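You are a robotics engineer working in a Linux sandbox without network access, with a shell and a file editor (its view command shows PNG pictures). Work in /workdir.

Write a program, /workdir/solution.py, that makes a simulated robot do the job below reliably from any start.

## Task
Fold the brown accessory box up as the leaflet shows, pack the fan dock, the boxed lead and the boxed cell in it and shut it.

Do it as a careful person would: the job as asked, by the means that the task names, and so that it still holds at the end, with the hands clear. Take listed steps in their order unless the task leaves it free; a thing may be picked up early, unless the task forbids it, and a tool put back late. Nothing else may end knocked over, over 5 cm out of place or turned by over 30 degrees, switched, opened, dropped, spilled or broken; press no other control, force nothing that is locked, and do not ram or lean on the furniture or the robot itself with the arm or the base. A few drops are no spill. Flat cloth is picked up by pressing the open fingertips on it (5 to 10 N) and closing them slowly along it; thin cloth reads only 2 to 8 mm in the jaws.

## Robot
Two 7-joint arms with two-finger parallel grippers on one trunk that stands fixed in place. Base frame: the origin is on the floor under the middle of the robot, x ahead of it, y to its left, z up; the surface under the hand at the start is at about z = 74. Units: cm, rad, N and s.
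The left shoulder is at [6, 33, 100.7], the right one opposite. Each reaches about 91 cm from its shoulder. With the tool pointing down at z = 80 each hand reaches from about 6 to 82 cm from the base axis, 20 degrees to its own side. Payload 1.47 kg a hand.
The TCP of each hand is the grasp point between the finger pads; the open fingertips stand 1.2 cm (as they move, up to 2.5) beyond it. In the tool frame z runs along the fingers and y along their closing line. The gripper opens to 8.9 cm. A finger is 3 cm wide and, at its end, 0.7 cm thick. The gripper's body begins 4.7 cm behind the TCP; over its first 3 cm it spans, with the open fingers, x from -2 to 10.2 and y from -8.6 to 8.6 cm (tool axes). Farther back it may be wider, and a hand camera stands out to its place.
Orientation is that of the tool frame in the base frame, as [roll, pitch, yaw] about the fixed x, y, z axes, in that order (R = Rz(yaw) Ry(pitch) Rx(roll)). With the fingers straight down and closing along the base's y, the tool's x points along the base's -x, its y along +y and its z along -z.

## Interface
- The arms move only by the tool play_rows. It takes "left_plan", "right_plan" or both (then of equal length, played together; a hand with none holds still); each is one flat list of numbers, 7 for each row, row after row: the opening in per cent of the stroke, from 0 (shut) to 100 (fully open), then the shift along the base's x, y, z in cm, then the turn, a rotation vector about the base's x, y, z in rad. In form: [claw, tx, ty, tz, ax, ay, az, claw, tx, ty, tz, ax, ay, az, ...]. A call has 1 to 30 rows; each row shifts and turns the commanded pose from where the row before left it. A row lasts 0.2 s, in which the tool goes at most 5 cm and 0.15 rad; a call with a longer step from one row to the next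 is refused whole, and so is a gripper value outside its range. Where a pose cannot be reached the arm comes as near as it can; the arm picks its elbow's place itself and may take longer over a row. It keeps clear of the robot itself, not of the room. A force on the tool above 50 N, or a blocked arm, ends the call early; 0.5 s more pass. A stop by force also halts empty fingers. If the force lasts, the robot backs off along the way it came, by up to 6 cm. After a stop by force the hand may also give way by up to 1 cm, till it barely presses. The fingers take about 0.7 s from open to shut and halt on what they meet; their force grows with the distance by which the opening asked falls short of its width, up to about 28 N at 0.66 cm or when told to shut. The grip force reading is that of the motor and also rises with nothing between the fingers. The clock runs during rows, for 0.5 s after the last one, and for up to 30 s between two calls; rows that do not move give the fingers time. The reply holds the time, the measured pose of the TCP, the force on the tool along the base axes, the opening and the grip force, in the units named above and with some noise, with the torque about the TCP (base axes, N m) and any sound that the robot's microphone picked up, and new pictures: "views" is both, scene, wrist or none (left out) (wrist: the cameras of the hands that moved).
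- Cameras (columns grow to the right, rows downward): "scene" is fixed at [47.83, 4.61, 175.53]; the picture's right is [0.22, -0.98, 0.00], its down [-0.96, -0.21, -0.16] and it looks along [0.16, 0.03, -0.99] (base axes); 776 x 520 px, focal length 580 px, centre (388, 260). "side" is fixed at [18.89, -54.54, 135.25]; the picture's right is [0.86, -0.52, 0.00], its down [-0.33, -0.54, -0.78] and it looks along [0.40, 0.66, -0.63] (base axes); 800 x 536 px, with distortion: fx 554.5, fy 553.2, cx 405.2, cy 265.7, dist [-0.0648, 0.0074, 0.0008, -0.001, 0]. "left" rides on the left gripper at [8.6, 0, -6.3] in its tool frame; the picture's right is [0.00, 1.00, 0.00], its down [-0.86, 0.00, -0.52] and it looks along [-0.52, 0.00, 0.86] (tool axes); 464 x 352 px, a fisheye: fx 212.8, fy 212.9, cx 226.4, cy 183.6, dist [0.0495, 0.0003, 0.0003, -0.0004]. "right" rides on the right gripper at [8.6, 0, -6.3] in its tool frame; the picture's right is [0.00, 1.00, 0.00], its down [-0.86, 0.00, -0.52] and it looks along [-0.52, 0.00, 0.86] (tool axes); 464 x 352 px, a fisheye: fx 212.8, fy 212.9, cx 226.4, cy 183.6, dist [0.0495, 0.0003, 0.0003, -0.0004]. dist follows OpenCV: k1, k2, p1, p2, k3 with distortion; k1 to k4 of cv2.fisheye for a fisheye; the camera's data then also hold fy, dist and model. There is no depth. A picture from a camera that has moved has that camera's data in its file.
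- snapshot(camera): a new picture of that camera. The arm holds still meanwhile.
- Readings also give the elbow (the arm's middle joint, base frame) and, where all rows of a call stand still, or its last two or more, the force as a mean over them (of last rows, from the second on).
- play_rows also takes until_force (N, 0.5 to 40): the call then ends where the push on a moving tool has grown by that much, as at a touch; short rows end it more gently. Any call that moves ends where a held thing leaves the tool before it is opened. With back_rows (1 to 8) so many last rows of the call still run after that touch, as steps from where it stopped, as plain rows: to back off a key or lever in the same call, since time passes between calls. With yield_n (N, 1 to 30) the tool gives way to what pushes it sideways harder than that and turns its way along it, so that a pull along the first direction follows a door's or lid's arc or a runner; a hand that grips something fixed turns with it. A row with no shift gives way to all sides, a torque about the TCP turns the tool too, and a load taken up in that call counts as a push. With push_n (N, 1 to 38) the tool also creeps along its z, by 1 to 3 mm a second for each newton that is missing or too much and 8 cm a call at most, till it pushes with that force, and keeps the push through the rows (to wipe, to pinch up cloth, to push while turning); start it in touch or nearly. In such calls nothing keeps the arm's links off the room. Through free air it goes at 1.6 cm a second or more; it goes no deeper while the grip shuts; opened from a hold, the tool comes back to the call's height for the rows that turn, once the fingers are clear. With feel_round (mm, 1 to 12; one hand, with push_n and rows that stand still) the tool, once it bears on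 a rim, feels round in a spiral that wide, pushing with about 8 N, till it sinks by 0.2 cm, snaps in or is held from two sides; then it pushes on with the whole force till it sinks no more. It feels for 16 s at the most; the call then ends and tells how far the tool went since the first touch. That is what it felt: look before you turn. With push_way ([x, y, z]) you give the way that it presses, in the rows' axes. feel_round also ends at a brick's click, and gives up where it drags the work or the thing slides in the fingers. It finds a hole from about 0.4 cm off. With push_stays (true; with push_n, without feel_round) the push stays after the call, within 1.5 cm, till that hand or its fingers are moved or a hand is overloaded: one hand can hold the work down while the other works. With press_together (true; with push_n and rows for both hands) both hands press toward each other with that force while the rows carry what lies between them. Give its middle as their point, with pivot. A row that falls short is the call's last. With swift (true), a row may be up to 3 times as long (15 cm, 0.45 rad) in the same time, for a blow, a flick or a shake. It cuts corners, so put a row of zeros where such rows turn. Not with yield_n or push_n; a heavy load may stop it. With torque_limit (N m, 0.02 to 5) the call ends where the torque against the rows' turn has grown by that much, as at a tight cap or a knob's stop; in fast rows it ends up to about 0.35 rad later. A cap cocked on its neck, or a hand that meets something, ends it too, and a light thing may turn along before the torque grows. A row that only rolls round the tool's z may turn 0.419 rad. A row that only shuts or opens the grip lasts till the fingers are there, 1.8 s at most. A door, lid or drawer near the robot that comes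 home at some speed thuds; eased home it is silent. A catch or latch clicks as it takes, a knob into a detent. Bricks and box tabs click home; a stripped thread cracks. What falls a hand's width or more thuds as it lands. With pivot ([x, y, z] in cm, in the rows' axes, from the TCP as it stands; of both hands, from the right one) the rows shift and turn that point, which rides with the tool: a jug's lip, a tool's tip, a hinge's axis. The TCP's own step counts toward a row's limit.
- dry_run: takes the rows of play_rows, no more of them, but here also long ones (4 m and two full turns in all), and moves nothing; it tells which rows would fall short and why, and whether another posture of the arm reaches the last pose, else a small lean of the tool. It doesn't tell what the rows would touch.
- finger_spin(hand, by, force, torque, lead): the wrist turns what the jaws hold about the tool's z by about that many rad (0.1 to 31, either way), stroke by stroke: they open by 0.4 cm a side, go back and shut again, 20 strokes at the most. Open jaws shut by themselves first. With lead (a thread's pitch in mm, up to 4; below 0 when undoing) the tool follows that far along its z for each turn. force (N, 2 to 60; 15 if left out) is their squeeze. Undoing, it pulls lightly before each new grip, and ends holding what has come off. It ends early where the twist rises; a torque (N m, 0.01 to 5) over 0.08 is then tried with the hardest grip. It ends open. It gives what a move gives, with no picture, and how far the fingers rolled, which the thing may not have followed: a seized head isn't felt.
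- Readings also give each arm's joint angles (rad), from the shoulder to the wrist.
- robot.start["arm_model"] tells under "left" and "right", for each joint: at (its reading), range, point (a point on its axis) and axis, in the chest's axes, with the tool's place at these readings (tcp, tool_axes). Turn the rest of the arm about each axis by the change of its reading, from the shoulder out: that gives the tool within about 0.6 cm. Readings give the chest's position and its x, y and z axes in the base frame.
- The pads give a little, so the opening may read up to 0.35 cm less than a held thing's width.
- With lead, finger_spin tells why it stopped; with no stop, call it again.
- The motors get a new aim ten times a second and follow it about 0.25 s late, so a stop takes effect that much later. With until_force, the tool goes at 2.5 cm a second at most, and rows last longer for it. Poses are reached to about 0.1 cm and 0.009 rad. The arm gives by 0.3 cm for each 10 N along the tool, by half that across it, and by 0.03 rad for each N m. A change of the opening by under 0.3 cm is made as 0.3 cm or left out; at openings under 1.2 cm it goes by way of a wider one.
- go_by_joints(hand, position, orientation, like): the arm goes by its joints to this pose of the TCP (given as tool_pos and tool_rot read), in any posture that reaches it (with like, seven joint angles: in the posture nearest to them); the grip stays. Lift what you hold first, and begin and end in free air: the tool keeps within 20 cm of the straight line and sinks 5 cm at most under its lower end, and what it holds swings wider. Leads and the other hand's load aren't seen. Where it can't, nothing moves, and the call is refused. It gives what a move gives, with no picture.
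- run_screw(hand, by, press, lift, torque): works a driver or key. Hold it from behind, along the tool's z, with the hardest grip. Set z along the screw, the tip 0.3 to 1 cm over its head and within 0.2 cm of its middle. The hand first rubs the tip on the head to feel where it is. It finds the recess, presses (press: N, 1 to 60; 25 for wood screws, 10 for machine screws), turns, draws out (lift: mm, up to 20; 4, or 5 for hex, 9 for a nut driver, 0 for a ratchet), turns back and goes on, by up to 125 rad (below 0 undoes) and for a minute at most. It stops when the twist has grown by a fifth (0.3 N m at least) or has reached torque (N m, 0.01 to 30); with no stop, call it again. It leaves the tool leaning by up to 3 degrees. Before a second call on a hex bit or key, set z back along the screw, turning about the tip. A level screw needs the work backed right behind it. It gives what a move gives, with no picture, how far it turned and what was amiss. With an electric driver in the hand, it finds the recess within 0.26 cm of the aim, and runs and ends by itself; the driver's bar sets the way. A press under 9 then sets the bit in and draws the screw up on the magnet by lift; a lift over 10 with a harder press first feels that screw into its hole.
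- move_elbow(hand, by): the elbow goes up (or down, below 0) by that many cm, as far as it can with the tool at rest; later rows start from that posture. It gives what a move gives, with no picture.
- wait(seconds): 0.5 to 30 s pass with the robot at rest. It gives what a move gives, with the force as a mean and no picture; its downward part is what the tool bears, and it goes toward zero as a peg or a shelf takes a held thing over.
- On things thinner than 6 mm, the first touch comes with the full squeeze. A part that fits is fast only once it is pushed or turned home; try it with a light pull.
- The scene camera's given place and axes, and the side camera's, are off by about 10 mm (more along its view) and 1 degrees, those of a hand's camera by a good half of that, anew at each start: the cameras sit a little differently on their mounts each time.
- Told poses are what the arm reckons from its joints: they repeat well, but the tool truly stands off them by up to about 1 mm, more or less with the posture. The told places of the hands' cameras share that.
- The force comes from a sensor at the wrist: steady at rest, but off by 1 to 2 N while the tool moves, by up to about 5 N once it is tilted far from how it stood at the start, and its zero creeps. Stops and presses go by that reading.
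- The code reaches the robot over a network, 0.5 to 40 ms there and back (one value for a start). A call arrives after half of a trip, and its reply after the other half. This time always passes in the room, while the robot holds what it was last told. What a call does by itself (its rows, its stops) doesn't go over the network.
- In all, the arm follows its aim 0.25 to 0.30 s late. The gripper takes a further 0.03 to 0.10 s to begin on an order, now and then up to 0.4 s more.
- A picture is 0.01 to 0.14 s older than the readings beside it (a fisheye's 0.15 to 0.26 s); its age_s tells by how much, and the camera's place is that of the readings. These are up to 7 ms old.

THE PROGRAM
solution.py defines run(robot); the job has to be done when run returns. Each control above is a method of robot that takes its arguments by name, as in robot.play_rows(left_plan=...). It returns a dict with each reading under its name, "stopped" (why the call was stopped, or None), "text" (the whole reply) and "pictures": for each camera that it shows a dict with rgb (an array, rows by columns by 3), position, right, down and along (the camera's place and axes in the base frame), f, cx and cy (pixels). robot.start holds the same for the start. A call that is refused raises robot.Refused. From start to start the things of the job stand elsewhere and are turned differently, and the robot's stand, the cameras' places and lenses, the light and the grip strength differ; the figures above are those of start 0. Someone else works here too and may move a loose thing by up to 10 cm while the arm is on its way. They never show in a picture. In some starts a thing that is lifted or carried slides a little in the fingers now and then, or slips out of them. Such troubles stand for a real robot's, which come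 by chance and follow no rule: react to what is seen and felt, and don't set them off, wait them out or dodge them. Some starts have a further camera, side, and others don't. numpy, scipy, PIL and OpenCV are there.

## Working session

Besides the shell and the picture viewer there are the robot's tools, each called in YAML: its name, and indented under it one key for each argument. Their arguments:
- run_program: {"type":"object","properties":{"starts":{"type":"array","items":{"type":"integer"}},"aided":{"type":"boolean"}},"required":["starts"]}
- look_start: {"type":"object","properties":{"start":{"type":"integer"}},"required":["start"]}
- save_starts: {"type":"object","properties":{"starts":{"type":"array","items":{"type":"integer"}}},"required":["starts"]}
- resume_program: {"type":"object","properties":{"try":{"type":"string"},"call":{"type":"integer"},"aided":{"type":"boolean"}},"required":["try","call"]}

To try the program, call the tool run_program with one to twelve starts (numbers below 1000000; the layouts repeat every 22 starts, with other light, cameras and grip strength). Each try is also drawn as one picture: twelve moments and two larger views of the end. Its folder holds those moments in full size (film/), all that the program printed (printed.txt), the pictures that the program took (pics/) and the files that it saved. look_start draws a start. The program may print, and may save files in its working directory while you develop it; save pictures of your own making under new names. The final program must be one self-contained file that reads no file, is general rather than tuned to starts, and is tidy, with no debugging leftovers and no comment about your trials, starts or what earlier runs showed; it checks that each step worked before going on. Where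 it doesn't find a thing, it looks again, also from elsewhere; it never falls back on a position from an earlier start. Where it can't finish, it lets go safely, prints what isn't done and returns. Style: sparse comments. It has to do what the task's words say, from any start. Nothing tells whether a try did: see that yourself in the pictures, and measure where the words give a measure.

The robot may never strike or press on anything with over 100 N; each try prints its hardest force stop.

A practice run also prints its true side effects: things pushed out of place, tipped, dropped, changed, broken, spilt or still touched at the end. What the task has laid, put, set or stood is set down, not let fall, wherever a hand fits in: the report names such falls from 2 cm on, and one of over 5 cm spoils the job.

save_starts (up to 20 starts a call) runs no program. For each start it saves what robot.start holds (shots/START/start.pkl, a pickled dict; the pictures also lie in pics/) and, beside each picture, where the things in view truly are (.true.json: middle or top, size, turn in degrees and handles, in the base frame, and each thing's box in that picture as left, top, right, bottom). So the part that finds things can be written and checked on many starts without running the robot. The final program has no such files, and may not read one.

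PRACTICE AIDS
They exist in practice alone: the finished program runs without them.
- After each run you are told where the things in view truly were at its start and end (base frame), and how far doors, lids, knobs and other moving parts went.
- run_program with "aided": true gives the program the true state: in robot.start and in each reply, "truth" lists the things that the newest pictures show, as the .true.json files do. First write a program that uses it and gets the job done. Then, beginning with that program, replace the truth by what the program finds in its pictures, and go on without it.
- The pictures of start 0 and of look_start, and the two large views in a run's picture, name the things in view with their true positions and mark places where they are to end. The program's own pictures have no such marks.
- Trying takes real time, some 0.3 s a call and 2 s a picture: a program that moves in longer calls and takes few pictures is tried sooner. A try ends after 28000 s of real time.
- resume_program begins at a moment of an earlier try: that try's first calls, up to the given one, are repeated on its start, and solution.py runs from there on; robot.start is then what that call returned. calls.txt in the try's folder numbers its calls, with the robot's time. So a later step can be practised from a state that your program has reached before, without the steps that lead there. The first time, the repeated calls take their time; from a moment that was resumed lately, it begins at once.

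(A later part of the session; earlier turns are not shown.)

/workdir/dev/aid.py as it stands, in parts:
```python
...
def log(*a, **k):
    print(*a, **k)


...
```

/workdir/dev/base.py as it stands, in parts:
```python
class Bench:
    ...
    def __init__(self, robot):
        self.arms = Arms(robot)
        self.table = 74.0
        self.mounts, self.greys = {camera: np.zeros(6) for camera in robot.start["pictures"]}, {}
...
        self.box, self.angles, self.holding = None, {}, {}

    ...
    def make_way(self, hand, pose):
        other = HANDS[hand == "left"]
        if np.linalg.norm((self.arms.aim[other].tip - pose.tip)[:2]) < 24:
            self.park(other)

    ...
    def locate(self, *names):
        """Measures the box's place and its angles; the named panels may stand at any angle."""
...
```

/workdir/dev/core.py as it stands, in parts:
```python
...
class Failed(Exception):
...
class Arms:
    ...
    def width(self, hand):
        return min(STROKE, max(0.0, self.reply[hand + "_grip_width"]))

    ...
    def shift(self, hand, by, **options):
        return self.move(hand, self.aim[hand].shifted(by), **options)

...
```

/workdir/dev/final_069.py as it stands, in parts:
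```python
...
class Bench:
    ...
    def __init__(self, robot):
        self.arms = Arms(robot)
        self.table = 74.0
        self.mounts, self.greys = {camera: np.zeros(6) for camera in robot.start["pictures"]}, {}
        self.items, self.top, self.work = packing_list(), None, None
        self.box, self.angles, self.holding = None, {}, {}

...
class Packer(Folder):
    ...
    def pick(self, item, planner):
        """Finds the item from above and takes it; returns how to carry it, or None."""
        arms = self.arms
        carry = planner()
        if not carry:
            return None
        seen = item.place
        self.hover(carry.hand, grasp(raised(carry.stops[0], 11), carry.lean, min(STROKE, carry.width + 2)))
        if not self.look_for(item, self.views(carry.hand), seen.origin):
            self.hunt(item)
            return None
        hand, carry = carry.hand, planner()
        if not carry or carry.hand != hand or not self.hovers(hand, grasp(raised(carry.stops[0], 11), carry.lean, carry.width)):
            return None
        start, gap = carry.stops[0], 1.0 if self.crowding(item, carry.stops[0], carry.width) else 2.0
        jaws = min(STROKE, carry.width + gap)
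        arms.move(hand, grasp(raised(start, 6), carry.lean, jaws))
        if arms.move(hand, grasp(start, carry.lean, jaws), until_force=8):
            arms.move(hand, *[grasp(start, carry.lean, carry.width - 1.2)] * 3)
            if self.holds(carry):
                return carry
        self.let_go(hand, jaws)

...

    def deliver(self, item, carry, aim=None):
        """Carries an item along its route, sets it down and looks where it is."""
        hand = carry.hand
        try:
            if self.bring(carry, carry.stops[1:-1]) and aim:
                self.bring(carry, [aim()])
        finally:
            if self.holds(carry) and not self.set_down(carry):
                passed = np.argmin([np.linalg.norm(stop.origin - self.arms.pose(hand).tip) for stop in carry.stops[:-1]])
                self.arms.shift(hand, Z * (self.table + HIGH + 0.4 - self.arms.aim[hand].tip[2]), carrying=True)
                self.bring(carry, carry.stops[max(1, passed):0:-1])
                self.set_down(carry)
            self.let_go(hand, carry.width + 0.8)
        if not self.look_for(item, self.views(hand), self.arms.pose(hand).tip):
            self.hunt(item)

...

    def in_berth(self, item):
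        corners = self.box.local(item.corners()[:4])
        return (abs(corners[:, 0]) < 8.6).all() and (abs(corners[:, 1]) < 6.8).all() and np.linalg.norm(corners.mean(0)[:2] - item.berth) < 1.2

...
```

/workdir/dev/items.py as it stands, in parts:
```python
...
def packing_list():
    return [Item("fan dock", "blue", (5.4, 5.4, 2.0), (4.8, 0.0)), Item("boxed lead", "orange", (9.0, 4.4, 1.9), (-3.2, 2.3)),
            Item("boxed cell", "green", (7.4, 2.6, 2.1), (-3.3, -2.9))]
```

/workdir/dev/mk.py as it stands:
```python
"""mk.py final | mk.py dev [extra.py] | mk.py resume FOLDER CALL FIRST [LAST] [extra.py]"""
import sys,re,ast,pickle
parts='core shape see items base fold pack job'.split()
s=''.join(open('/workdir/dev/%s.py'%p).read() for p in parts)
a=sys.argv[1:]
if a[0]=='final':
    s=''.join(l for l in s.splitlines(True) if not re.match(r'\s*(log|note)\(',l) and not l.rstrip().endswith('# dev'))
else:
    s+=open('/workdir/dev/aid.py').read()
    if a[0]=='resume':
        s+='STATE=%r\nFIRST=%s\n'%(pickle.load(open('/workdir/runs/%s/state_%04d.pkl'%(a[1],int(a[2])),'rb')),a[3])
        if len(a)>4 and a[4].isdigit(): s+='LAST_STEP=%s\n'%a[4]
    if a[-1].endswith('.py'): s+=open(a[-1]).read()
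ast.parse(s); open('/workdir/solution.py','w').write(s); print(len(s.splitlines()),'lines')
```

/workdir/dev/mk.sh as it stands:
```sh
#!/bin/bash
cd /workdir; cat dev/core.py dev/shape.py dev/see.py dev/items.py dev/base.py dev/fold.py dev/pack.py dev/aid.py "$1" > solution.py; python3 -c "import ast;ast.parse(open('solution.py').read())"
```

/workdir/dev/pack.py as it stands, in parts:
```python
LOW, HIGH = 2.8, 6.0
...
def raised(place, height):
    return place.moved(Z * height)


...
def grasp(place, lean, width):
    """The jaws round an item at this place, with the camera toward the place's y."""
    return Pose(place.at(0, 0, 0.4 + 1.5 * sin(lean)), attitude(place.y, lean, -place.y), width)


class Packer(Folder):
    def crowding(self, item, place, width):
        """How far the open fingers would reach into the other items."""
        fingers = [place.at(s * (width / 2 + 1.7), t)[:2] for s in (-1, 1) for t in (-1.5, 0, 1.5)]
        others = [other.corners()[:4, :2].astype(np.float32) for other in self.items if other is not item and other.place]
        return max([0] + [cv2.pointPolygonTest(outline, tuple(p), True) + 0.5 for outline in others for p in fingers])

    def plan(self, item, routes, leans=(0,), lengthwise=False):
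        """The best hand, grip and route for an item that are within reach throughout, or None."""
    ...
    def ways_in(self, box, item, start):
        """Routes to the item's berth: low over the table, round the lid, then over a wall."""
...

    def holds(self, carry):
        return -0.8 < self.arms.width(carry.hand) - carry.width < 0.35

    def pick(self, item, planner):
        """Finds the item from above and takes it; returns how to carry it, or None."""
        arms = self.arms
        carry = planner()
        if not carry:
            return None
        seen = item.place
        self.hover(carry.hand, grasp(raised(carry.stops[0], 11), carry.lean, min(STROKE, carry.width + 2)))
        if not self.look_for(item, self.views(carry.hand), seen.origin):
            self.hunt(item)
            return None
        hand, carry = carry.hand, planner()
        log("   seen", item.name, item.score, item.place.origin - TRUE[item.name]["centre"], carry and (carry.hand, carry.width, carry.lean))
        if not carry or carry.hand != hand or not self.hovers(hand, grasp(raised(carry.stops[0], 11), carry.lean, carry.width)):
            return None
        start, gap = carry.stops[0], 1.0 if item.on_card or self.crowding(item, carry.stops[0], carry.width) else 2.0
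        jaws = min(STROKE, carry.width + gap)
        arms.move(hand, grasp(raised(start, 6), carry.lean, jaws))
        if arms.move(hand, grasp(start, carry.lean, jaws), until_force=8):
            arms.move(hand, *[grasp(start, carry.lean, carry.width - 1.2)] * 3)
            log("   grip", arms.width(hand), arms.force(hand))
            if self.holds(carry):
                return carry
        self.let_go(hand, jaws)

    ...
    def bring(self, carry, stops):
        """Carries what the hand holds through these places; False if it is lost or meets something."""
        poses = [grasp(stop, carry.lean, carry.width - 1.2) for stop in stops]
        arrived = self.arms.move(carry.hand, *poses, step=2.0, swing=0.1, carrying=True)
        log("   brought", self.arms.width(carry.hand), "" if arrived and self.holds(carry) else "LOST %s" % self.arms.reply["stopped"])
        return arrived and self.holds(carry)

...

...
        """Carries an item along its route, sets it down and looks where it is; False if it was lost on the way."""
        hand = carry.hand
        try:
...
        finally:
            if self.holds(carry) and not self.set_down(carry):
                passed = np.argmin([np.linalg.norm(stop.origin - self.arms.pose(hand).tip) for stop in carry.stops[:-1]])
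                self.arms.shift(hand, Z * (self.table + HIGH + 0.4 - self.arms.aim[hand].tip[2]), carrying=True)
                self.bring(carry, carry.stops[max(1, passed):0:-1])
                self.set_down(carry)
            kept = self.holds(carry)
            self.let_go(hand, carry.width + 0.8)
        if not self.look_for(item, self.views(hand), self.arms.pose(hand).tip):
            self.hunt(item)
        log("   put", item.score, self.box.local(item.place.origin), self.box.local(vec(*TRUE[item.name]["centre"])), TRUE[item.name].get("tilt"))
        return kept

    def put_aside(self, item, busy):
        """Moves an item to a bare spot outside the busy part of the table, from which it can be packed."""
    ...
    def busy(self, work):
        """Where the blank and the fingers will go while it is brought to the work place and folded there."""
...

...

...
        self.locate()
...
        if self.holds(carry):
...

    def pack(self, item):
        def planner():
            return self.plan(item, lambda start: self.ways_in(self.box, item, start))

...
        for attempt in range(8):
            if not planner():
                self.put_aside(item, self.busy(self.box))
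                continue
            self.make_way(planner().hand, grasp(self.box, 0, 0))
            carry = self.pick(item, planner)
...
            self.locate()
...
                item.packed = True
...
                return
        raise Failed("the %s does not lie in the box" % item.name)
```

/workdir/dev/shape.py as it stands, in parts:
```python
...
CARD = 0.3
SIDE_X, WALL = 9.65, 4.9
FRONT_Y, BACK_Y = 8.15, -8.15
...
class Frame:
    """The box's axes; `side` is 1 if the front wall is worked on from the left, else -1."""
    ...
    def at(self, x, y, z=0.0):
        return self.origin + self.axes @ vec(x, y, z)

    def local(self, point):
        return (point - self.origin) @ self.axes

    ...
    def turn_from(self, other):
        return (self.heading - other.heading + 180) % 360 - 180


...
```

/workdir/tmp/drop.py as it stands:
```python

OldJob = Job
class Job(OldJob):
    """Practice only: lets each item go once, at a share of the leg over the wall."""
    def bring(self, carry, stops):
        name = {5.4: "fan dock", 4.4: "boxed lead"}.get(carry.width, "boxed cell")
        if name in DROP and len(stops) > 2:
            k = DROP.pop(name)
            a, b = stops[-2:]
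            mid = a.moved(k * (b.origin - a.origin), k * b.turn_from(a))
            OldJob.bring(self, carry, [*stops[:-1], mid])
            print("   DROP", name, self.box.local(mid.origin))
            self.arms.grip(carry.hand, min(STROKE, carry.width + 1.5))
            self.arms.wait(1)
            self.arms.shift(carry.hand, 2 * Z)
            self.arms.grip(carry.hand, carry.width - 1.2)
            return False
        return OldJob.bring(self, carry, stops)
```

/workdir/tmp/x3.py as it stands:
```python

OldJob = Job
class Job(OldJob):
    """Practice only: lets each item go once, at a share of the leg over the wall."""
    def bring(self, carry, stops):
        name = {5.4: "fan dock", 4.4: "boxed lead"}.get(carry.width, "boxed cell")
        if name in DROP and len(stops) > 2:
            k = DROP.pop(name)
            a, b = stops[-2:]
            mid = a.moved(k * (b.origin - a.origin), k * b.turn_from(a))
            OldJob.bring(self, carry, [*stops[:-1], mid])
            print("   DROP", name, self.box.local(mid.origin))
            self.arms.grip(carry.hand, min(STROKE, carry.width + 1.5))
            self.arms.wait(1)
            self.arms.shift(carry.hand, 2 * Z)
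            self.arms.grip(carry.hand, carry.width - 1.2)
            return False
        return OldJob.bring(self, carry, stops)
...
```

resume_program:
  try: "077_start205"
  call: 477
  aided: true

```text
start 205: the program ran to its end; ended at 1092 s after 442 calls; force stops 0; side effects: ac dock was dropped, not set down; ac lead was dropped, not set down; fan dock was let fall 6 cm into its place; boxed lead was let fall 6 cm into its place; picture: runs/078_start205/film.png
truly, at the start (base frame, cm): brown accessory box middle [65.7, 1.2, 74.1], turned 150.0 degrees; fan dock middle [76.1, 38.5, 75.0], turned -56.0 degrees; brown accessory box inside top [65.7, 1.0, 74.3], turned 150.0 degrees; boxed lead middle [65.8, 33.1, 74.9], turned -129.0 degrees; boxed cell middle [51.2, -45.5, 75.0], turned -28.0 degrees; brown accessory box right lid wing middle [45.7, -11.6, 74.1], turned to 0.0 degrees (shut 90.0, open 0.0); brown accessory box lid middle [55.4, -16.8, 74.1], turned to 0.0 degrees (shut 90.0, open 0.0); brown accessory box right back ear middle [50.0, -2.0, 74.1], turned to 0.0 degrees (shut 90.0, open 0.0); brown accessory box lid flap middle [50.6, -25.2, 74.1], turned to 0.0 degrees (shut 90.0, open 0.0); brown accessory box back wall middle [60.5, -8.1, 74.1], turned to -0.0 degrees (shut 90.0, open 0.0); brown accessory box right front ear middle [60.6, 16.5, 74.1], turned to -0.0 degrees (shut 90.0, open 0.0); brown accessory box right side middle [55.2, 7.2, 74.1], turned to 0.0 degrees (shut 90.0, open 0.0); brown accessory box left lid wing middle [64.9, -22.6, 74.1], turned to 0.0 degrees (shut 90.0, open 0.0); brown accessory box left back ear middle [71.0, -14.0, 74.1], turned to 0.0 degrees (shut 90.0, open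 0.0); brown accessory box front wall middle [71.0, 10.4, 74.1], turned to -0.0 degrees (shut 90.0, open 0.0); brown accessory box wall top middle [72.4, 12.8, 74.1], turned to -0.0 degrees (shut 90.0, open 0.0)
truly, at the end (base frame, cm): brown accessory box middle [53.0, 5.9, 74.1], turned -180.0 degrees; fan dock middle [58.0, 5.8, 75.3], turned -89.0 degrees; brown accessory box inside top [53.0, 5.7, 74.3], turned -180.0 degrees; boxed lead middle [50.8, 10.3, 75.2], turned -175.0 degrees; boxed cell middle [51.2, -45.5, 75.0], turned -28.0 degrees; brown accessory box lid flap middle [53.2, -14.9, 90.3], turned to 83.6 degrees (shut 90.0, open 0.0); brown accessory box right lid wing middle [44.2, -10.0, 84.6], turned to 97.2 degrees (shut 90.0, open 0.0); brown accessory box lid middle [53.1, -11.0, 83.1], turned to 3.9 degrees (shut 90.0, open 0.0); brown accessory box wall top middle [52.9, 13.7, 79.1], turned to 89.2 degrees (shut 90.0, open 0.0); brown accessory box right front ear middle [46.2, 13.7, 76.6], turned to 89.6 degrees (shut 90.0, open 0.0); brown accessory box front wall middle [52.9, 14.1, 76.6], turned to 89.4 degrees (shut 90.0, open 0.0); brown accessory box inner wall middle [52.9, 13.4, 76.7], turned to 89.9 degrees (shut 90.0, open 0.0); brown accessory box left lid wing middle [62.1, -9.8, 84.6], turned to 96.3 degrees (shut 90.0, open 0.0); brown accessory box left front ear middle [59.7, 13.8, 76.6], turned to 89.6 degrees (shut 90.0, open 0.0); brown accessory box right side middle [43.3, 5.8, 76.6], turned to 89.2 degrees (shut 90.0, open 0.0); brown accessory box back wall middle [53.1, -4.1, 75.8], turned to 43.4 degrees (shut 90.0, open 0.0)
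truly, parts that move: brown accessory box right lid wing turns from 90 (shut) to 0 (open) degrees: 0 at the start, 0 to 163.5 on the way, 97.2 at the end; brown accessory box lid turns from 90 (shut) to 0 (open) degrees: 0 at the start, -0.7 to 15.8 on the way, 3.9 at the end; brown accessory box right back ear turns from 90 (shut) to 0 (open) degrees: 0 at the start, -2.7 to 156.3 on the way, 91.5 at the end; brown accessory box lid flap turns from 90 (shut) to 0 (open) degrees: 0 at the start, -0.1 to 141.5 on the way, 83.6 at the end; brown accessory box back wall turns from 90 (shut) to 0 (open) degrees: -0 at the start, -0.2 to 90.6 on the way, 43.4 at the end; brown accessory box right front ear turns from 90 (shut) to 0 (open) degrees: -0 at the start, -2.7 to 136.1 on the way, 89.6 at the end; brown accessory box right side turns from 90 (shut) to 0 (open) degrees: 0 at the start, 0 to 135.8 on the way, 89.2 at the end; brown accessory box left lid wing turns from 90 (shut) to 0 (open) degrees: 0 at the start, 0 to 162.4 on the way, 96.3 at the end
Could not pack the boxed lead: the boxed lead does not lie in the box
Could not pack the boxed lead: the boxed lead does not lie in the box
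Could not pack the boxed lead: the boxed lead does not lie in the box
Could not pack the boxed lead: the boxed lead does not lie in the box
Not done: pack the boxed lead; pack the boxed cell
```

```bash
cd /workdir && grep -v located runs/078_start205/log.txt | cut -c1-180 | head -70
```

```text
== pack the fan dock
   seen fan dock [0.69 0.8  0.7 ] [-0.06  0.14 -0.96] ('left', 5.4, 0)
   grip 5.4 [-0.2 -0.4 -0.3]
   brought 5.4 
   DROP fan dock [4.8 0.  6. ]
   put [0.45 0.89 0.76] [4.55 0.06 0.3 ] [ 4.74 -0.04  1.26] 0
   seen fan dock [0.47 0.89 0.76] [-0.27  0.11 -0.96] ('left', 5.4, 0)
   grip 5.44 [-0.4  0.  -0.3]
   brought 5.44 
   brought 5.44 
   down -0.11 [-0.2 -0.3  0.6] 5.44
   put [0.47 0.88 0.76] [4.8  0.02 0.3 ] [ 5.08 -0.08  1.26] 0
== pack the boxed lead
   seen boxed lead [0.86 0.91 0.18] [-0.1   0.05 -0.86] ('left', 4.4, 0)
   grip 4.32 [-0.1 -0.2  0. ]
   brought 4.32 
   DROP boxed lead [-1.71  4.05  6.  ]
   put [0.87 0.84 0.2 ] [-2.12  4.47  0.3 ] [-2.    4.38  1.16] 0
   seen boxed lead [0.88 0.85 0.2 ] [-0.14  0.07 -0.86] ('left', 4.4, 0)
   seen boxed lead [0.88 0.84 0.2 ] [-0.15  0.07 -0.86] ('left', 4.4, 0)
   seen boxed lead [0.87 0.85 0.2 ] [-0.19  0.04 -0.86] ('left', 4.4, 0)
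   seen boxed lead [0.88 0.85 0.2 ] [-0.13  0.06 -0.86] ('left', 4.4, 0)
   seen boxed lead [0.87 0.85 0.21] [-0.12  0.05 -0.86] ('left', 4.4, 0)
   seen boxed lead [0.89 0.84 0.2 ] [-0.11  0.09 -0.86] ('left', 4.4, 0)
   seen boxed lead [0.88 0.84 0.2 ] [-0.12  0.08 -0.86] ('left', 4.4, 0)
Could not pack the boxed lead: the boxed lead does not lie in the box
   seen boxed lead [0.88 0.85 0.21] [-0.12  0.08 -0.86] ('left', 4.4, 0)
   seen boxed lead [0.89 0.85 0.2 ] [-0.15  0.07 -0.86] ('left', 4.4, 0)
   seen boxed lead [0.88 0.85 0.2 ] [-0.16  0.08 -0.86] ('left', 4.4, 0)
   seen boxed lead [0.87 0.84 0.2 ] [-0.09  0.08 -0.86] ('left', 4.4, 0)
   seen boxed lead [0.89 0.84 0.2 ] [-0.1   0.08 -0.86] ('left', 4.4, 0)
   seen boxed lead [0.89 0.84 0.2 ] [-0.09  0.08 -0.86] ('left', 4.4, 0)
   seen boxed lead [0.89 0.84 0.2 ] [-0.13  0.08 -0.86] ('left', 4.4, 0)
   seen boxed lead [0.89 0.84 0.21] [-0.13  0.07 -0.86] ('left', 4.4, 0)
Could not pack the boxed lead: the boxed lead does not lie in the box
   seen boxed lead [0.87 0.84 0.21] [-0.09  0.06 -0.86] ('left', 4.4, 0)
   seen boxed lead [0.89 0.85 0.2 ] [-0.13  0.08 -0.86] ('left', 4.4, 0)
   seen boxed lead [0.88 0.84 0.2 ] [-0.09  0.04 -0.86] ('left', 4.4, 0)
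   seen boxed lead [0.89 0.85 0.2 ] [-0.14  0.03 -0.86] ('left', 4.4, 0)
   seen boxed lead [0.88 0.84 0.2 ] [-0.1   0.07 -0.86] ('left', 4.4, 0)
   seen boxed lead [0.87 0.85 0.21] [-0.15  0.04 -0.86] ('left', 4.4, 0)
   seen boxed lead [0.87 0.86 0.2 ] [-0.13  0.06 -0.86] ('left', 4.4, 0)
   seen boxed lead [0.88 0.85 0.2 ] [-0.09  0.02 -0.86] ('left', 4.4, 0)
Could not pack the boxed lead: the boxed lead does not lie in the box
   seen boxed lead [0.88 0.86 0.21] [-0.15  0.05 -0.86] ('left', 4.4, 0)
   seen boxed lead [0.88 0.83 0.2 ] [-0.1   0.02 -0.86] ('left', 4.4, 0)
   seen boxed lead [0.89 0.84 0.2 ] [-0.09  0.03 -0.86] ('left', 4.4, 0)
   seen boxed lead [0.88 0.83 0.2 ] [-0.09  0.04 -0.86] ('left', 4.4, 0)
   seen boxed lead [0.87 0.85 0.2 ] [-0.14  0.01 -0.86] ('left', 4.4, 0)
   seen boxed lead [0.89 0.84 0.2 ] [-0.1   0.05 -0.86] ('left', 4.4, 0)
   seen boxed lead [0.89 0.84 0.2 ] [-0.1   0.06 -0.86] ('left', 4.4, 0)
   seen boxed lead [0.89 0.85 0.21] [-0.14  0.06 -0.86] ('left', 4.4, 0)
Could not pack the boxed lead: the boxed lead does not lie in the box
Not done: pack the boxed lead; pack the boxed cell
```

```bash
cd /workdir && python3 - <<'E'
s=open('dev/pack.py').read()
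a=s.index("    def in_berth(self, item):")
s=s[:a]+'''    def choose_berth(self, item):
        """Shifts the item's berth as little as is needed for it and the fingers to clear what is packed."""
        half = np.divide(item.size[:2], 2) + (0.5, 1.3)
        spots = np.array(list(product(np.arange(-6, 6, 0.1), repeat=2)))
        spots = spots[(abs(spots) + half < (8.5, 7.0)).all(1)]
        cost = np.linalg.norm(spots - item.berth, axis=1)
        for corners in self.stowed:
            cost += 50 * np.minimum(spots + half - corners.min(0), corners.max(0) - spots + half).min(1).clip(0)
        item.berth = spots[cost.argmin()]

    def line_up(self, item, carry):
        """Lowers the item between the walls, looks at the box once more and corrects the aim."""
        arms, hand, goal = self.arms, carry.hand, carry.stops[-1]
        arms.shift(hand, (LOW - HIGH) * Z, until_force=6, carrying=True)
        self.locate()
        better = Frame(self.box.at(*item.berth), self.box.heading + round(goal.turn_from(self.box) / 90) * 90, 1)
        if self.holds(carry):
            near = np.linalg.norm(better.origin - goal.origin) < 1.2 and arms.aim[hand].tip[2] < self.table + LOW + 1
            self.bring(carry, [raised(better, LOW)] if near else [carry.stops[-2], raised(better, HIGH)])

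    def pack(self, item):
        def planner():
            return self.plan(item, lambda start: self.ways_in(self.box, item, start))

        self.choose_berth(item)
        for attempt in range(8):
            if not planner():
                self.put_aside(item, self.busy(self.box))
                continue
            self.make_way(planner().hand, grasp(self.box, 0, 0))
            carry = self.pick(item, planner)
            placed = carry and self.deliver(item, carry, into_box=True)
            self.locate()
            corners = self.box.local(item.corners())[:4, :2]
            in_berth = (abs(corners) < (8.6, 6.8)).all() and np.linalg.norm(corners.mean(0) - item.berth) < 1.2
            if placed and in_berth or attempt > 3 and (abs(corners) < (SIDE_X, FRONT_Y)).all():
                log("   berth", item.berth)
                item.packed = True
                self.stowed.append(corners)
                return
        raise Failed("the %s does not lie in the box" % item.name)
'''
s=s.replace("def deliver(self, item, carry, aim=None):","def deliver(self, item, carry, into_box=False):")
s=s.replace('''            if self.bring(carry, carry.stops[1:-1]) and aim:
                self.bring(carry, [aim()])
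''','''            if self.bring(carry, carry.stops[1:-1]) and into_box:
                self.line_up(item, carry)
''')
s=s.replace("1.0 if self.crowding(item, carry.stops[0], carry.width) else 2.0","1.0 if item.on_card or self.crowding(item, carry.stops[0], carry.width) else 2.0")
open('dev/pack.py','w').write(s)
s=open('dev/base.py').read()
s=s.replace("self.items, self.top, self.work = packing_list(), None, None","self.items, self.stowed, self.top, self.work = packing_list(), [], None, None")
open('dev/base.py','w').write(s)
E
(cat tmp/drop.py; echo 'DROP = {"boxed lead": 0.85, "boxed cell": 0.6}') > tmp/x3.py && python3 dev/mk.py resume 077_start205 477 9 12 tmp/x3.py
```

```text
1730 lines
```

resume_program:
  try: "077_start205"
  call: 477
  aided: true

```text
start 205: the program ran to its end; ended at 1025 s after 265 calls; force stops 0; side effects: ac box on the floor; ac dock on the floor; ac cell on the floor; ac cell was dropped, not set down; boxed lead was let fall 5 cm into its place; picture: runs/079_start205/film.png
truly, at the start (base frame, cm): brown accessory box middle [65.7, 1.2, 74.1], turned 150.0 degrees; fan dock middle [76.1, 38.5, 75.0], turned -56.0 degrees; brown accessory box inside top [65.7, 1.0, 74.3], turned 150.0 degrees; boxed lead middle [65.8, 33.1, 74.9], turned -129.0 degrees; boxed cell middle [51.2, -45.5, 75.0], turned -28.0 degrees; brown accessory box right lid wing middle [45.7, -11.6, 74.1], turned to 0.0 degrees (shut 90.0, open 0.0); brown accessory box lid middle [55.4, -16.8, 74.1], turned to 0.0 degrees (shut 90.0, open 0.0); brown accessory box right back ear middle [50.0, -2.0, 74.1], turned to 0.0 degrees (shut 90.0, open 0.0); brown accessory box lid flap middle [50.6, -25.2, 74.1], turned to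 0.0 degrees (shut 90.0, open 0.0); brown accessory box back wall middle [60.5, -8.1, 74.1], turned to -0.0 degrees (shut 90.0, open 0.0); brown accessory box right front ear middle [60.6, 16.5, 74.1], turned to -0.0 degrees (shut 90.0, open 0.0); brown accessory box right side middle [55.2, 7.2, 74.1], turned to 0.0 degrees (shut 90.0, open 0.0); brown accessory box left lid wing middle [64.9, -22.6, 74.1], turned to 0.0 degrees (shut 90.0, open 0.0); brown accessory box left back ear middle [71.0, -14.0, 74.1], turned to 0.0 degrees (shut 90.0, open 0.0); brown accessory box front wall middle [71.0, 10.4, 74.1], turned to -0.0 degrees (shut 90.0, open 0.0); brown accessory box wall top middle [72.4, 12.8, 74.1], turned to -0.0 degrees (shut 90.0, open 0.0)
truly, at the end (base frame, cm): brown accessory box middle [43.5, 48.1, 0.1], turned -170.0 degrees; fan dock middle [-40.7, 57.3, 1.0], turned -85.0 degrees; brown accessory box inside top [43.5, 47.9, 0.3], turned -170.0 degrees; boxed lead middle [37.8, 52.0, 1.2], turned -170.0 degrees; boxed cell middle [25.7, 43.2, 1.3], turned 162.0 degrees
truly, parts that move: brown accessory box right lid wing turns from 90 (shut) to 0 (open) degrees: 0 at the start, 0 to 97.2 on the way, 96.9 at the end; brown accessory box lid turns from 90 (shut) to 0 (open) degrees: 0 at the start, 0 to 4.2 on the way, 2.2 at the end; brown accessory box right back ear turns from 90 (shut) to 0 (open) degrees: 0 at the start, 0 to 91.6 on the way, 91.2 at the end; brown accessory box lid flap turns from 90 (shut) to 0 (open) degrees: 0 at the start, 0 to 83.6 on the way, 83.5 at the end; brown accessory box back wall turns from 90 (shut) to 0 (open) degrees: -0 at the start, -0 to 43.9 on the way, 41.5 at the end; brown accessory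 box right front ear turns from 90 (shut) to 0 (open) degrees: -0 at the start, -0 to -0 on the way, -0 at the end; brown accessory box right side turns from 90 (shut) to 0 (open) degrees: 0 at the start, 0 to 89 on the way, 88.9 at the end; brown accessory box left lid wing turns from 90 (shut) to 0 (open) degrees: 0 at the start, 0 to 96.4 on the way, 81.8 at the end
Could not pack the boxed cell: the box is not to be made out
Could not pack the boxed cell: the boxed cell is not to be seen
Could not pack the boxed cell: the box is not to be made out
Could not pack the boxed cell: the box is not to be made out
Not done: pack the boxed cell; shut the box
```

```bash
cd /workdir && cut -c1-150 runs/079_start205/log.txt | uniq -w 22 | head -70
```

```text
== pack the fan dock
   seen fan dock [0.7  0.78 0.71] [-0.06  0.14 -0.96] ('left', 5.4, 0)
   grip 5.4 [-0.1 -0.2 -0.2]
   brought 5.4 
   located 1.04 err [-0.17  0.11] 0.0 NFE 90/0 [look #16] 53.0 5.9 -180 t0 nS=89 fS=89 fFE=90 nBE=92 fBE=94 FW=90 WT=81 IW=98 BW=44 LID=4 FL=84 nW=97 
   brought 5.4 
   down -0.13 [-0.8  0.2  2.9] 5.4
   put [0.47 0.89 0.76] [ 4.6  -0.02  0.3 ] [ 4.77 -0.13  1.26] 0
   located 1.08 err [-0.19  0.06] -0.0 NFE 90/0 [look #27]  
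   berth [ 4.8 -0. ]
== pack the boxed lead
   seen boxed lead [0.86 0.94 0.2 ] [-0.14  0.08 -0.86] ('left', 4.4, 0)
   grip 4.32 [-0.2 -0.1 -0.1]
   brought 4.32 
   DROP boxed lead [-1.72  4.05  6.  ]
   put [0.5  0.75 0.32] [-1.93  4.51  0.3 ] [-1.49  4.45  2.16] 29
   located 1.01 err [-0.18  0.02] 0.0 NFE 90/0 [look #50]  
   seen boxed lead [0.48 0.72 0.3 ] [-0.43  0.08 -1.86] ('left', 4.4, 0)
   located 1.06 err [-0.17  0.02] -0.0 NFE 90/0 [look #61]  WT=83 IW=96
   seen boxed lead [0.5  0.72 0.32] [-0.42  0.12 -1.86] ('left', 4.4, 0)
   located 1.08 err [-0.15  0.03] -0.1 NFE 90/0 [look #72]  
   seen boxed lead [0.51 0.72 0.3 ] [-0.4   0.14 -1.86] ('left', 4.4, 0)
   located 1.04 err [-0.17  0.01] -0.0 NFE 90/0 [look #83]  WT=85 IW=94
   seen boxed lead [0.49 0.72 0.31] [-0.41  0.12 -1.86] ('left', 4.4, 0)
   located 1.08 err [-0.18 -0.  ] 0.0 NFE 90/0 [look #94]  
   berth [-3.2  2.3]
== pack the boxed cell
   located 1.06 err [-0.17  0.  ] 0.0 NFE 90/0 [look #98]  
   seen boxed cell [0.81 0.46 0.14] [-0.25 -0.04 -0.96] ('right', 2.6, 0)
   grip 2.59 [-0.2 -0.1  0.3]
   brought 2.59 
   DROP boxed cell [ 4.22 -6.14  6.  ]
   put [0.68 0.85 0.11] [ 4.32 -6.07  0.3 ] [ 4.44 -5.93  1.26] 0
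   located 0.91 err [-0.19  0.16] -0.3 NFE 87/0 [look #125]  
   seen boxed cell [0.67 0.85 0.11] [-0.09 -0.19 -0.96] ('right', 2.6, 0)
   grip 2.88 [-0.4  0.2 -1.6]
   brought 2.88 
   located 0.19 err [ 7.47 -3.8 ] -0.5 NFE 87/0 [look #137] 45.3 9.8 -179 t0 fBE=90 LID=4
   down 0.23 [-0.5 -0.8  0. ] 2.88
Could not pack the boxed cell: the box is not to be made out
   located 0.97 err [-0.01  0.07] -0.1 NFE 87/0 [look #151] 45.3 9.7 -180 t0 
   seen boxed cell [0.65 0.85 0.11] [-0.01  0.08 -0.96] ('left', 2.6, 0)
   grip 2.88 [ 0.2 -0.6 -0.1]
   brought 2.88 
   down 0.21 [ 0.4 -0.2 -0.5] 2.88
   put [0.65 0.49 0.12] [23.65 16.17  0.  ] [23.86 16.05  1.26] 0
   seen boxed cell [0.68 0.58 0.12] [-0.21  0.07 -1.26] ('left', 2.6, 0)
   located 0.97 err [-0.14 -0.05] -0.3 NFE 87/0 [look #178] 64.7 32.3 -180 t0 BW=35
   seen boxed cell [0.68 0.86 0.12] [-0.04  0.13 -0.96] ('left', 2.6, 0)
   grip 2.88 [-0.1 -0.7  0.7]
   brought 2.88 
   located 0.53 err [-0.45  1.4 ] 1.2 NFE 87/0 [look #190] 57.1 36.1 178 t0 fBE=88 LID=3
   brought 2.88 
   down 0.26 [ 0.2 -0.5 -0.1] 2.88
   put [0.66 0.86 0.12] [-3.18 -2.81  0.3 ] [-3.17 -2.92  1.26] 0
   located 0.94 err [-0.17 -0.12] -0.6 NFE 87/0 [look #201] 49.3 41.3 178 t0 
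   seen boxed cell [0.68 0.85 0.12] [-0.03  0.1  -0.96] ('left', 2.6, 0)
   grip 2.88 [-0.5 -0.7  0.1]
   brought 2.88 
   located 0.70 err [-0.34  0.31] 0.3 NFE 87/0 [look #213] 41.8 45.5 175 t0 
   brought 2.88 
   down 0.27 [-0.7 -0.1  0.1] 2.88
NOTE 222 play_rows ['heard: thud']
Could not pack the boxed cell: the boxed cell is not to be seen
   located 0.11 err [-2.39 -1.86] -14.7 NFE 87/0 [look #253] 43.5 48.1 -170 t0 fBE=92 BW=42 LID=2 fW=82
Could not pack the boxed cell: the box is not to be made out
   located 0.14 err [-2.39 -1.86] -14.7 NFE 87/0 [look #261]  
Could not pack the boxed cell: the box is not to be made out
Not done: pack the boxed cell; shut the box
```

```bash
cd /workdir && python3 - <<'E'
s=open('dev/pack.py').read()
s=s.replace('''    def holds(self, carry):
        return -0.8 < self.arms.width(carry.hand) - carry.width < 0.35
''','''    def holds(self, carry):
        """Whether the jaws are on the item, and on none of the box's walls with it."""
        return -0.8 < self.arms.width(carry.hand) - carry.width < CARD / 2
''')
open('dev/pack.py','w').write(s)
E
grep -h "   grip " runs/06[3-9]*/log.txt runs/07[0-7]*/log.txt | awk '{print $2}' | sort -n | uniq -c | tr '\n' ';'
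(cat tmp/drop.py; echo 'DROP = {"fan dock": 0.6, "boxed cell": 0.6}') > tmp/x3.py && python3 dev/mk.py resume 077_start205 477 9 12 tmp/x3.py
```

```text
      1 1.36;      4 2.58;     13 2.59;     17 2.6;      3 2.61;      1 3.2;      1 4.19;      1 4.21;      1 4.3;      3 4.31;     33 4.32;      6 4.33;      1 4.35;      1 4.36;      1 4.38;      5 5.39;     21 5.4;     11 5.41;      1 5.44;      1 7.4;      1 7.48;1731 lines
```

resume_program:
  try: "077_start205"
  call: 477
  aided: true

```text
start 205: the program ran to its end; ended at 1531 s after 637 calls; force stops 0; side effects: fan dock was let fall 4 cm into its place; picture: runs/080_start205/film.png
truly, at the start (base frame, cm): brown accessory box middle [65.7, 1.2, 74.1], turned 150.0 degrees; fan dock middle [76.1, 38.5, 75.0], turned -56.0 degrees; brown accessory box inside top [65.7, 1.0, 74.3], turned 150.0 degrees; boxed lead middle [65.8, 33.1, 74.9], turned -129.0 degrees; boxed cell middle [51.2, -45.5, 75.0], turned -28.0 degrees; brown accessory box right lid wing middle [45.7, -11.6, 74.1], turned to 0.0 degrees (shut 90.0, open 0.0); brown accessory box lid middle [55.4, -16.8, 74.1], turned to 0.0 degrees (shut 90.0, open 0.0); brown accessory box right back ear middle [50.0, -2.0, 74.1], turned to 0.0 degrees (shut 90.0, open 0.0); brown accessory box lid flap middle [50.6, -25.2, 74.1], turned to 0.0 degrees (shut 90.0, open 0.0); brown accessory box back wall middle [60.5, -8.1, 74.1], turned to -0.0 degrees (shut 90.0, open 0.0); brown accessory box right front ear middle [60.6, 16.5, 74.1], turned to -0.0 degrees (shut 90.0, open 0.0); brown accessory box right side middle [55.2, 7.2, 74.1], turned to 0.0 degrees (shut 90.0, open 0.0); brown accessory box left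 lid wing middle [64.9, -22.6, 74.1], turned to 0.0 degrees (shut 90.0, open 0.0); brown accessory box left back ear middle [71.0, -14.0, 74.1], turned to 0.0 degrees (shut 90.0, open 0.0); brown accessory box front wall middle [71.0, 10.4, 74.1], turned to -0.0 degrees (shut 90.0, open 0.0); brown accessory box wall top middle [72.4, 12.8, 74.1], turned to -0.0 degrees (shut 90.0, open 0.0)
truly, at the end (base frame, cm): brown accessory box middle [52.4, 6.5, 74.1], turned -173.0 degrees; fan dock middle [58.5, 11.7, 75.3], turned -83.0 degrees; brown accessory box inside top [52.5, 6.3, 74.3], turned -173.0 degrees; boxed lead middle [48.6, 8.6, 75.2], turned -172.0 degrees; boxed cell middle [49.5, 3.3, 75.3], turned 7.0 degrees; brown accessory box wall top middle [51.5, 14.3, 79.1], turned to 82.6 degrees (shut 90.0, open 0.0); brown accessory box front wall middle [51.5, 14.6, 76.6], turned to 89.5 degrees (shut 90.0, open 0.0); brown accessory box inner wall middle [51.6, 13.9, 76.7], turned to 96.5 degrees (shut 90.0, open 0.0); brown accessory box right lid wing middle [44.4, -2.2, 85.4], turned to 97.2 degrees (shut 90.0, open 0.0); brown accessory box lid middle [53.6, -3.1, 85.5], turned to 50.2 degrees (shut 90.0, open 0.0); brown accessory box lid flap middle [53.2, 0.5, 92.8], turned to 84.0 degrees (shut 90.0, open 0.0); brown accessory box right side middle [42.9, 5.4, 76.6], turned to 90.5 degrees (shut 90.0, open 0.0); brown accessory box right back ear middle [46.5, -2.0, 76.6], turned to 91.8 degrees (shut 90.0, open 0.0); brown accessory box left side middle [62.0, 7.6, 76.6], turned to 90.6 degrees (shut 90.0, open 0.0); brown accessory box back wall middle [53.6, -3.1, 76.1], turned to 51.7 degrees (shut 90.0, open 0.0); brown accessory box left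 lid wing middle [62.3, -0.1, 85.4], turned to 96.4 degrees (shut 90.0, open 0.0)
truly, parts that move: brown accessory box right lid wing turns from 90 (shut) to 0 (open) degrees: 0 at the start, 0 to 97.3 on the way, 97.2 at the end; brown accessory box lid turns from 90 (shut) to 0 (open) degrees: 0 at the start, 0 to 84.4 on the way, 50.2 at the end; brown accessory box right back ear turns from 90 (shut) to 0 (open) degrees: 0 at the start, 0 to 94.7 on the way, 91.8 at the end; brown accessory box lid flap turns from 90 (shut) to 0 (open) degrees: 0 at the start, 0 to 105.4 on the way, 84 at the end; brown accessory box back wall turns from 90 (shut) to 0 (open) degrees: -0 at the start, -0 to 90.5 on the way, 51.7 at the end; brown accessory box right front ear turns from 90 (shut) to 0 (open) degrees: -0 at the start, -0 to -0 on the way, -0 at the end; brown accessory box right side turns from 90 (shut) to 0 (open) degrees: 0 at the start, 0 to 90.7 on the way, 90.5 at the end; brown accessory box left lid wing turns from 90 (shut) to 0 (open) degrees: 0 at the start, 0 to 96.6 on the way, 96.4 at the end
Could not pack the boxed cell: the boxed cell does not lie in the box
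Could not pack the boxed cell: the boxed cell does not lie in the box
Could not pack the boxed cell: the boxed cell does not lie in the box
Could not shut the box: the lid catches on something
Could not shut the box: the lid catches on something
Could not shut the box: the lid catches on something
Could not shut the box: the lid catches on something
Not done: shut the box
```

```bash
cd /workdir && grep -v "located" runs/080_start205/log.txt | cut -c1-130 | uniq -w 22 | head -60
```

```text
== pack the fan dock
   seen fan dock [0.7  0.78 0.71] [-0.06  0.14 -0.96] ('left', 5.4, 0)
   grip 5.4 [-0.1 -0.2 -0.2]
   brought 5.4 
   DROP fan dock [6.94 5.6  6.  ]
   put [0.3  0.66 0.63] [5.59 4.82 0.3 ] [6.88 4.94 3.06] 54
   seen fan dock [0.31 0.69 0.63] [-1.07 -0.03 -2.76] ('left', 5.4, 0)
   seen fan dock [0.3  0.69 0.64] [-1.26 -0.12 -2.76] ('left', 5.4, 0)
   seen fan dock [0.31 0.7  0.64] [-1.24 -0.03 -2.76] ('left', 5.4, 0)
   seen fan dock [0.29 0.71 0.65] [-1.24  0.03 -2.76] ('left', 5.4, 0)
   berth [ 4.8 -0. ]
== pack the boxed lead
   seen boxed lead [0.88 0.93 0.19] [-0.1   0.05 -0.86] ('left', 4.4, 0)
   grip 4.32 [-0.2  0.   0. ]
   brought 4.32 
   down 0.08 [-0.1 -0.2  0.5] 4.32
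   put [0.93 0.92 0.21] [-3.31  2.24  0.3 ] [-3.18  2.18  1.16] 0
   berth [-3.2  2.3]
== pack the boxed cell
   seen boxed cell [0.82 0.47 0.17] [-0.29 -0.02 -0.96] ('right', 2.6, 0)
   grip 2.59 [-0.4  0.1  0. ]
   brought 2.59 
   DROP boxed cell [ 4.22 -6.14  6.  ]
   put [0.65 0.86 0.11] [ 4.28 -6.24  0.3 ] [ 4.37 -6.1   1.26] 0
   seen boxed cell [0.66 0.85 0.11] [-0.1  -0.15 -0.96] ('right', 2.6, 0)
   grip 2.88 [ 0.3 -0.2 -1.2]
   seen boxed cell [0.63 0.84 0.11] [-0.11 -0.17 -0.96] ('right', 2.6, 0)
   grip 2.88 [-0.2  0.  -0.9]
   seen boxed cell [0.62 0.83 0.11] [-0.15 -0.12 -0.96] ('right', 2.6, 0)
   grip 2.88 [-0.3 -0.8  0. ]
   seen boxed cell [0.64 0.83 0.11] [-0.07 -0.09 -0.96] ('right', 2.6, 0)
   grip 2.88 [ 0.   0.2 -0.8]
   seen boxed cell [0.61 0.84 0.11] [-0.14 -0.11 -0.96] ('right', 2.6, 0)
   grip 2.88 [-0.1 -0.2 -0.7]
   seen boxed cell [0.63 0.83 0.11] [-0.16 -0.15 -0.96] ('right', 2.6, 0)
   grip 2.88 [-0.1 -0.6  0.5]
   seen boxed cell [0.6  0.83 0.11] [-0.09 -0.12 -0.96] ('right', 2.6, 0)
   grip 2.88 [-0.1 -0.9  0.5]
Could not pack the boxed cell: the boxed cell does not lie in the box
   seen boxed cell [0.61 0.84 0.11] [-0.06 -0.12 -0.96] ('right', 2.6, 0)
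   grip 2.88 [-0.5 -0.1 -0.9]
   seen boxed cell [0.6  0.85 0.11] [-0.1  -0.16 -0.96] ('right', 2.6, 0)
   grip 2.88 [ 0.1 -0.8  0. ]
   seen boxed cell [0.64 0.84 0.12] [-0.05 -0.15 -0.96] ('right', 2.6, 0)
   grip 2.88 [ 0.2 -0.6  0. ]
   seen boxed cell [0.61 0.84 0.11] [-0.12 -0.11 -0.96] ('right', 2.6, 0)
   grip 2.88 [ 0.  -0.7  0.9]
   seen boxed cell [0.62 0.84 0.11] [-0.13 -0.11 -0.96] ('right', 2.6, 0)
   grip 2.88 [-0.1 -0.4 -0.5]
   seen boxed cell [0.62 0.83 0.11] [-0.12 -0.09 -0.96] ('right', 2.6, 0)
   grip 2.88 [ 0.2 -0.4  0.4]
   seen boxed cell [0.6  0.85 0.11] [-0.1  -0.12 -0.96] ('right', 2.6, 0)
   grip 2.88 [-0.1 -0.5 -0.2]
   seen boxed cell [0.6  0.85 0.12] [-0.04 -0.05 -0.96] ('right', 2.6, 0)
   grip 2.88 [-0.8 -0.3  0. ]
Could not pack the boxed cell: the boxed cell does not lie in the box
   seen boxed cell [0.61 0.88 0.11] [-0.14 -0.14 -0.96] ('right', 2.6, 0)
   grip 2.88 [-0.8 -1.   0.9]
   seen boxed cell [0.61 0.86 0.11] [-0.14 -0.16 -0.96] ('right', 2.6, 0)
   grip 2.88 [-0.8 -0.8  0.8]
```

```bash
cd /workdir; grep -A3 "DROP fan" runs/080_start205/log.txt | cut -c1-120; grep -A3 "DROP boxed lead" runs/078_start205/log.txt | cut -c1-120; head -2 runs/080_start205/calls.txt; tail -1 runs/080_start205/calls.txt
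```

```text
   DROP fan dock [6.94 5.6  6.  ]
   put [0.3  0.66 0.63] [5.59 4.82 0.3 ] [6.88 4.94 3.06] 54
   located 1.08 err [-0.22  0.03] 0.2 NFE 90/0 [look #23] 53.0 5.9 -180 t0 nS=89 fS=89 fFE=90 nBE=92 fBE=94 FW=90 WT=81 
   seen fan dock [0.31 0.69 0.63] [-1.07 -0.03 -2.76] ('left', 5.4, 0)
   DROP boxed lead [-1.71  4.05  6.  ]
   put [0.87 0.84 0.2 ] [-2.12  4.47  0.3 ] [-2.    4.38  1.16] 0
   located 1.01 err [-0.19  0.01] 0.0 [look #68]  
   seen boxed lead [0.88 0.85 0.2 ] [-0.14  0.07 -0.86] ('left', 4.4, 0)
1 1.6 s play_rows
2 7.0 s go_by_joints
1114 1531.4 s go_by_joints
```

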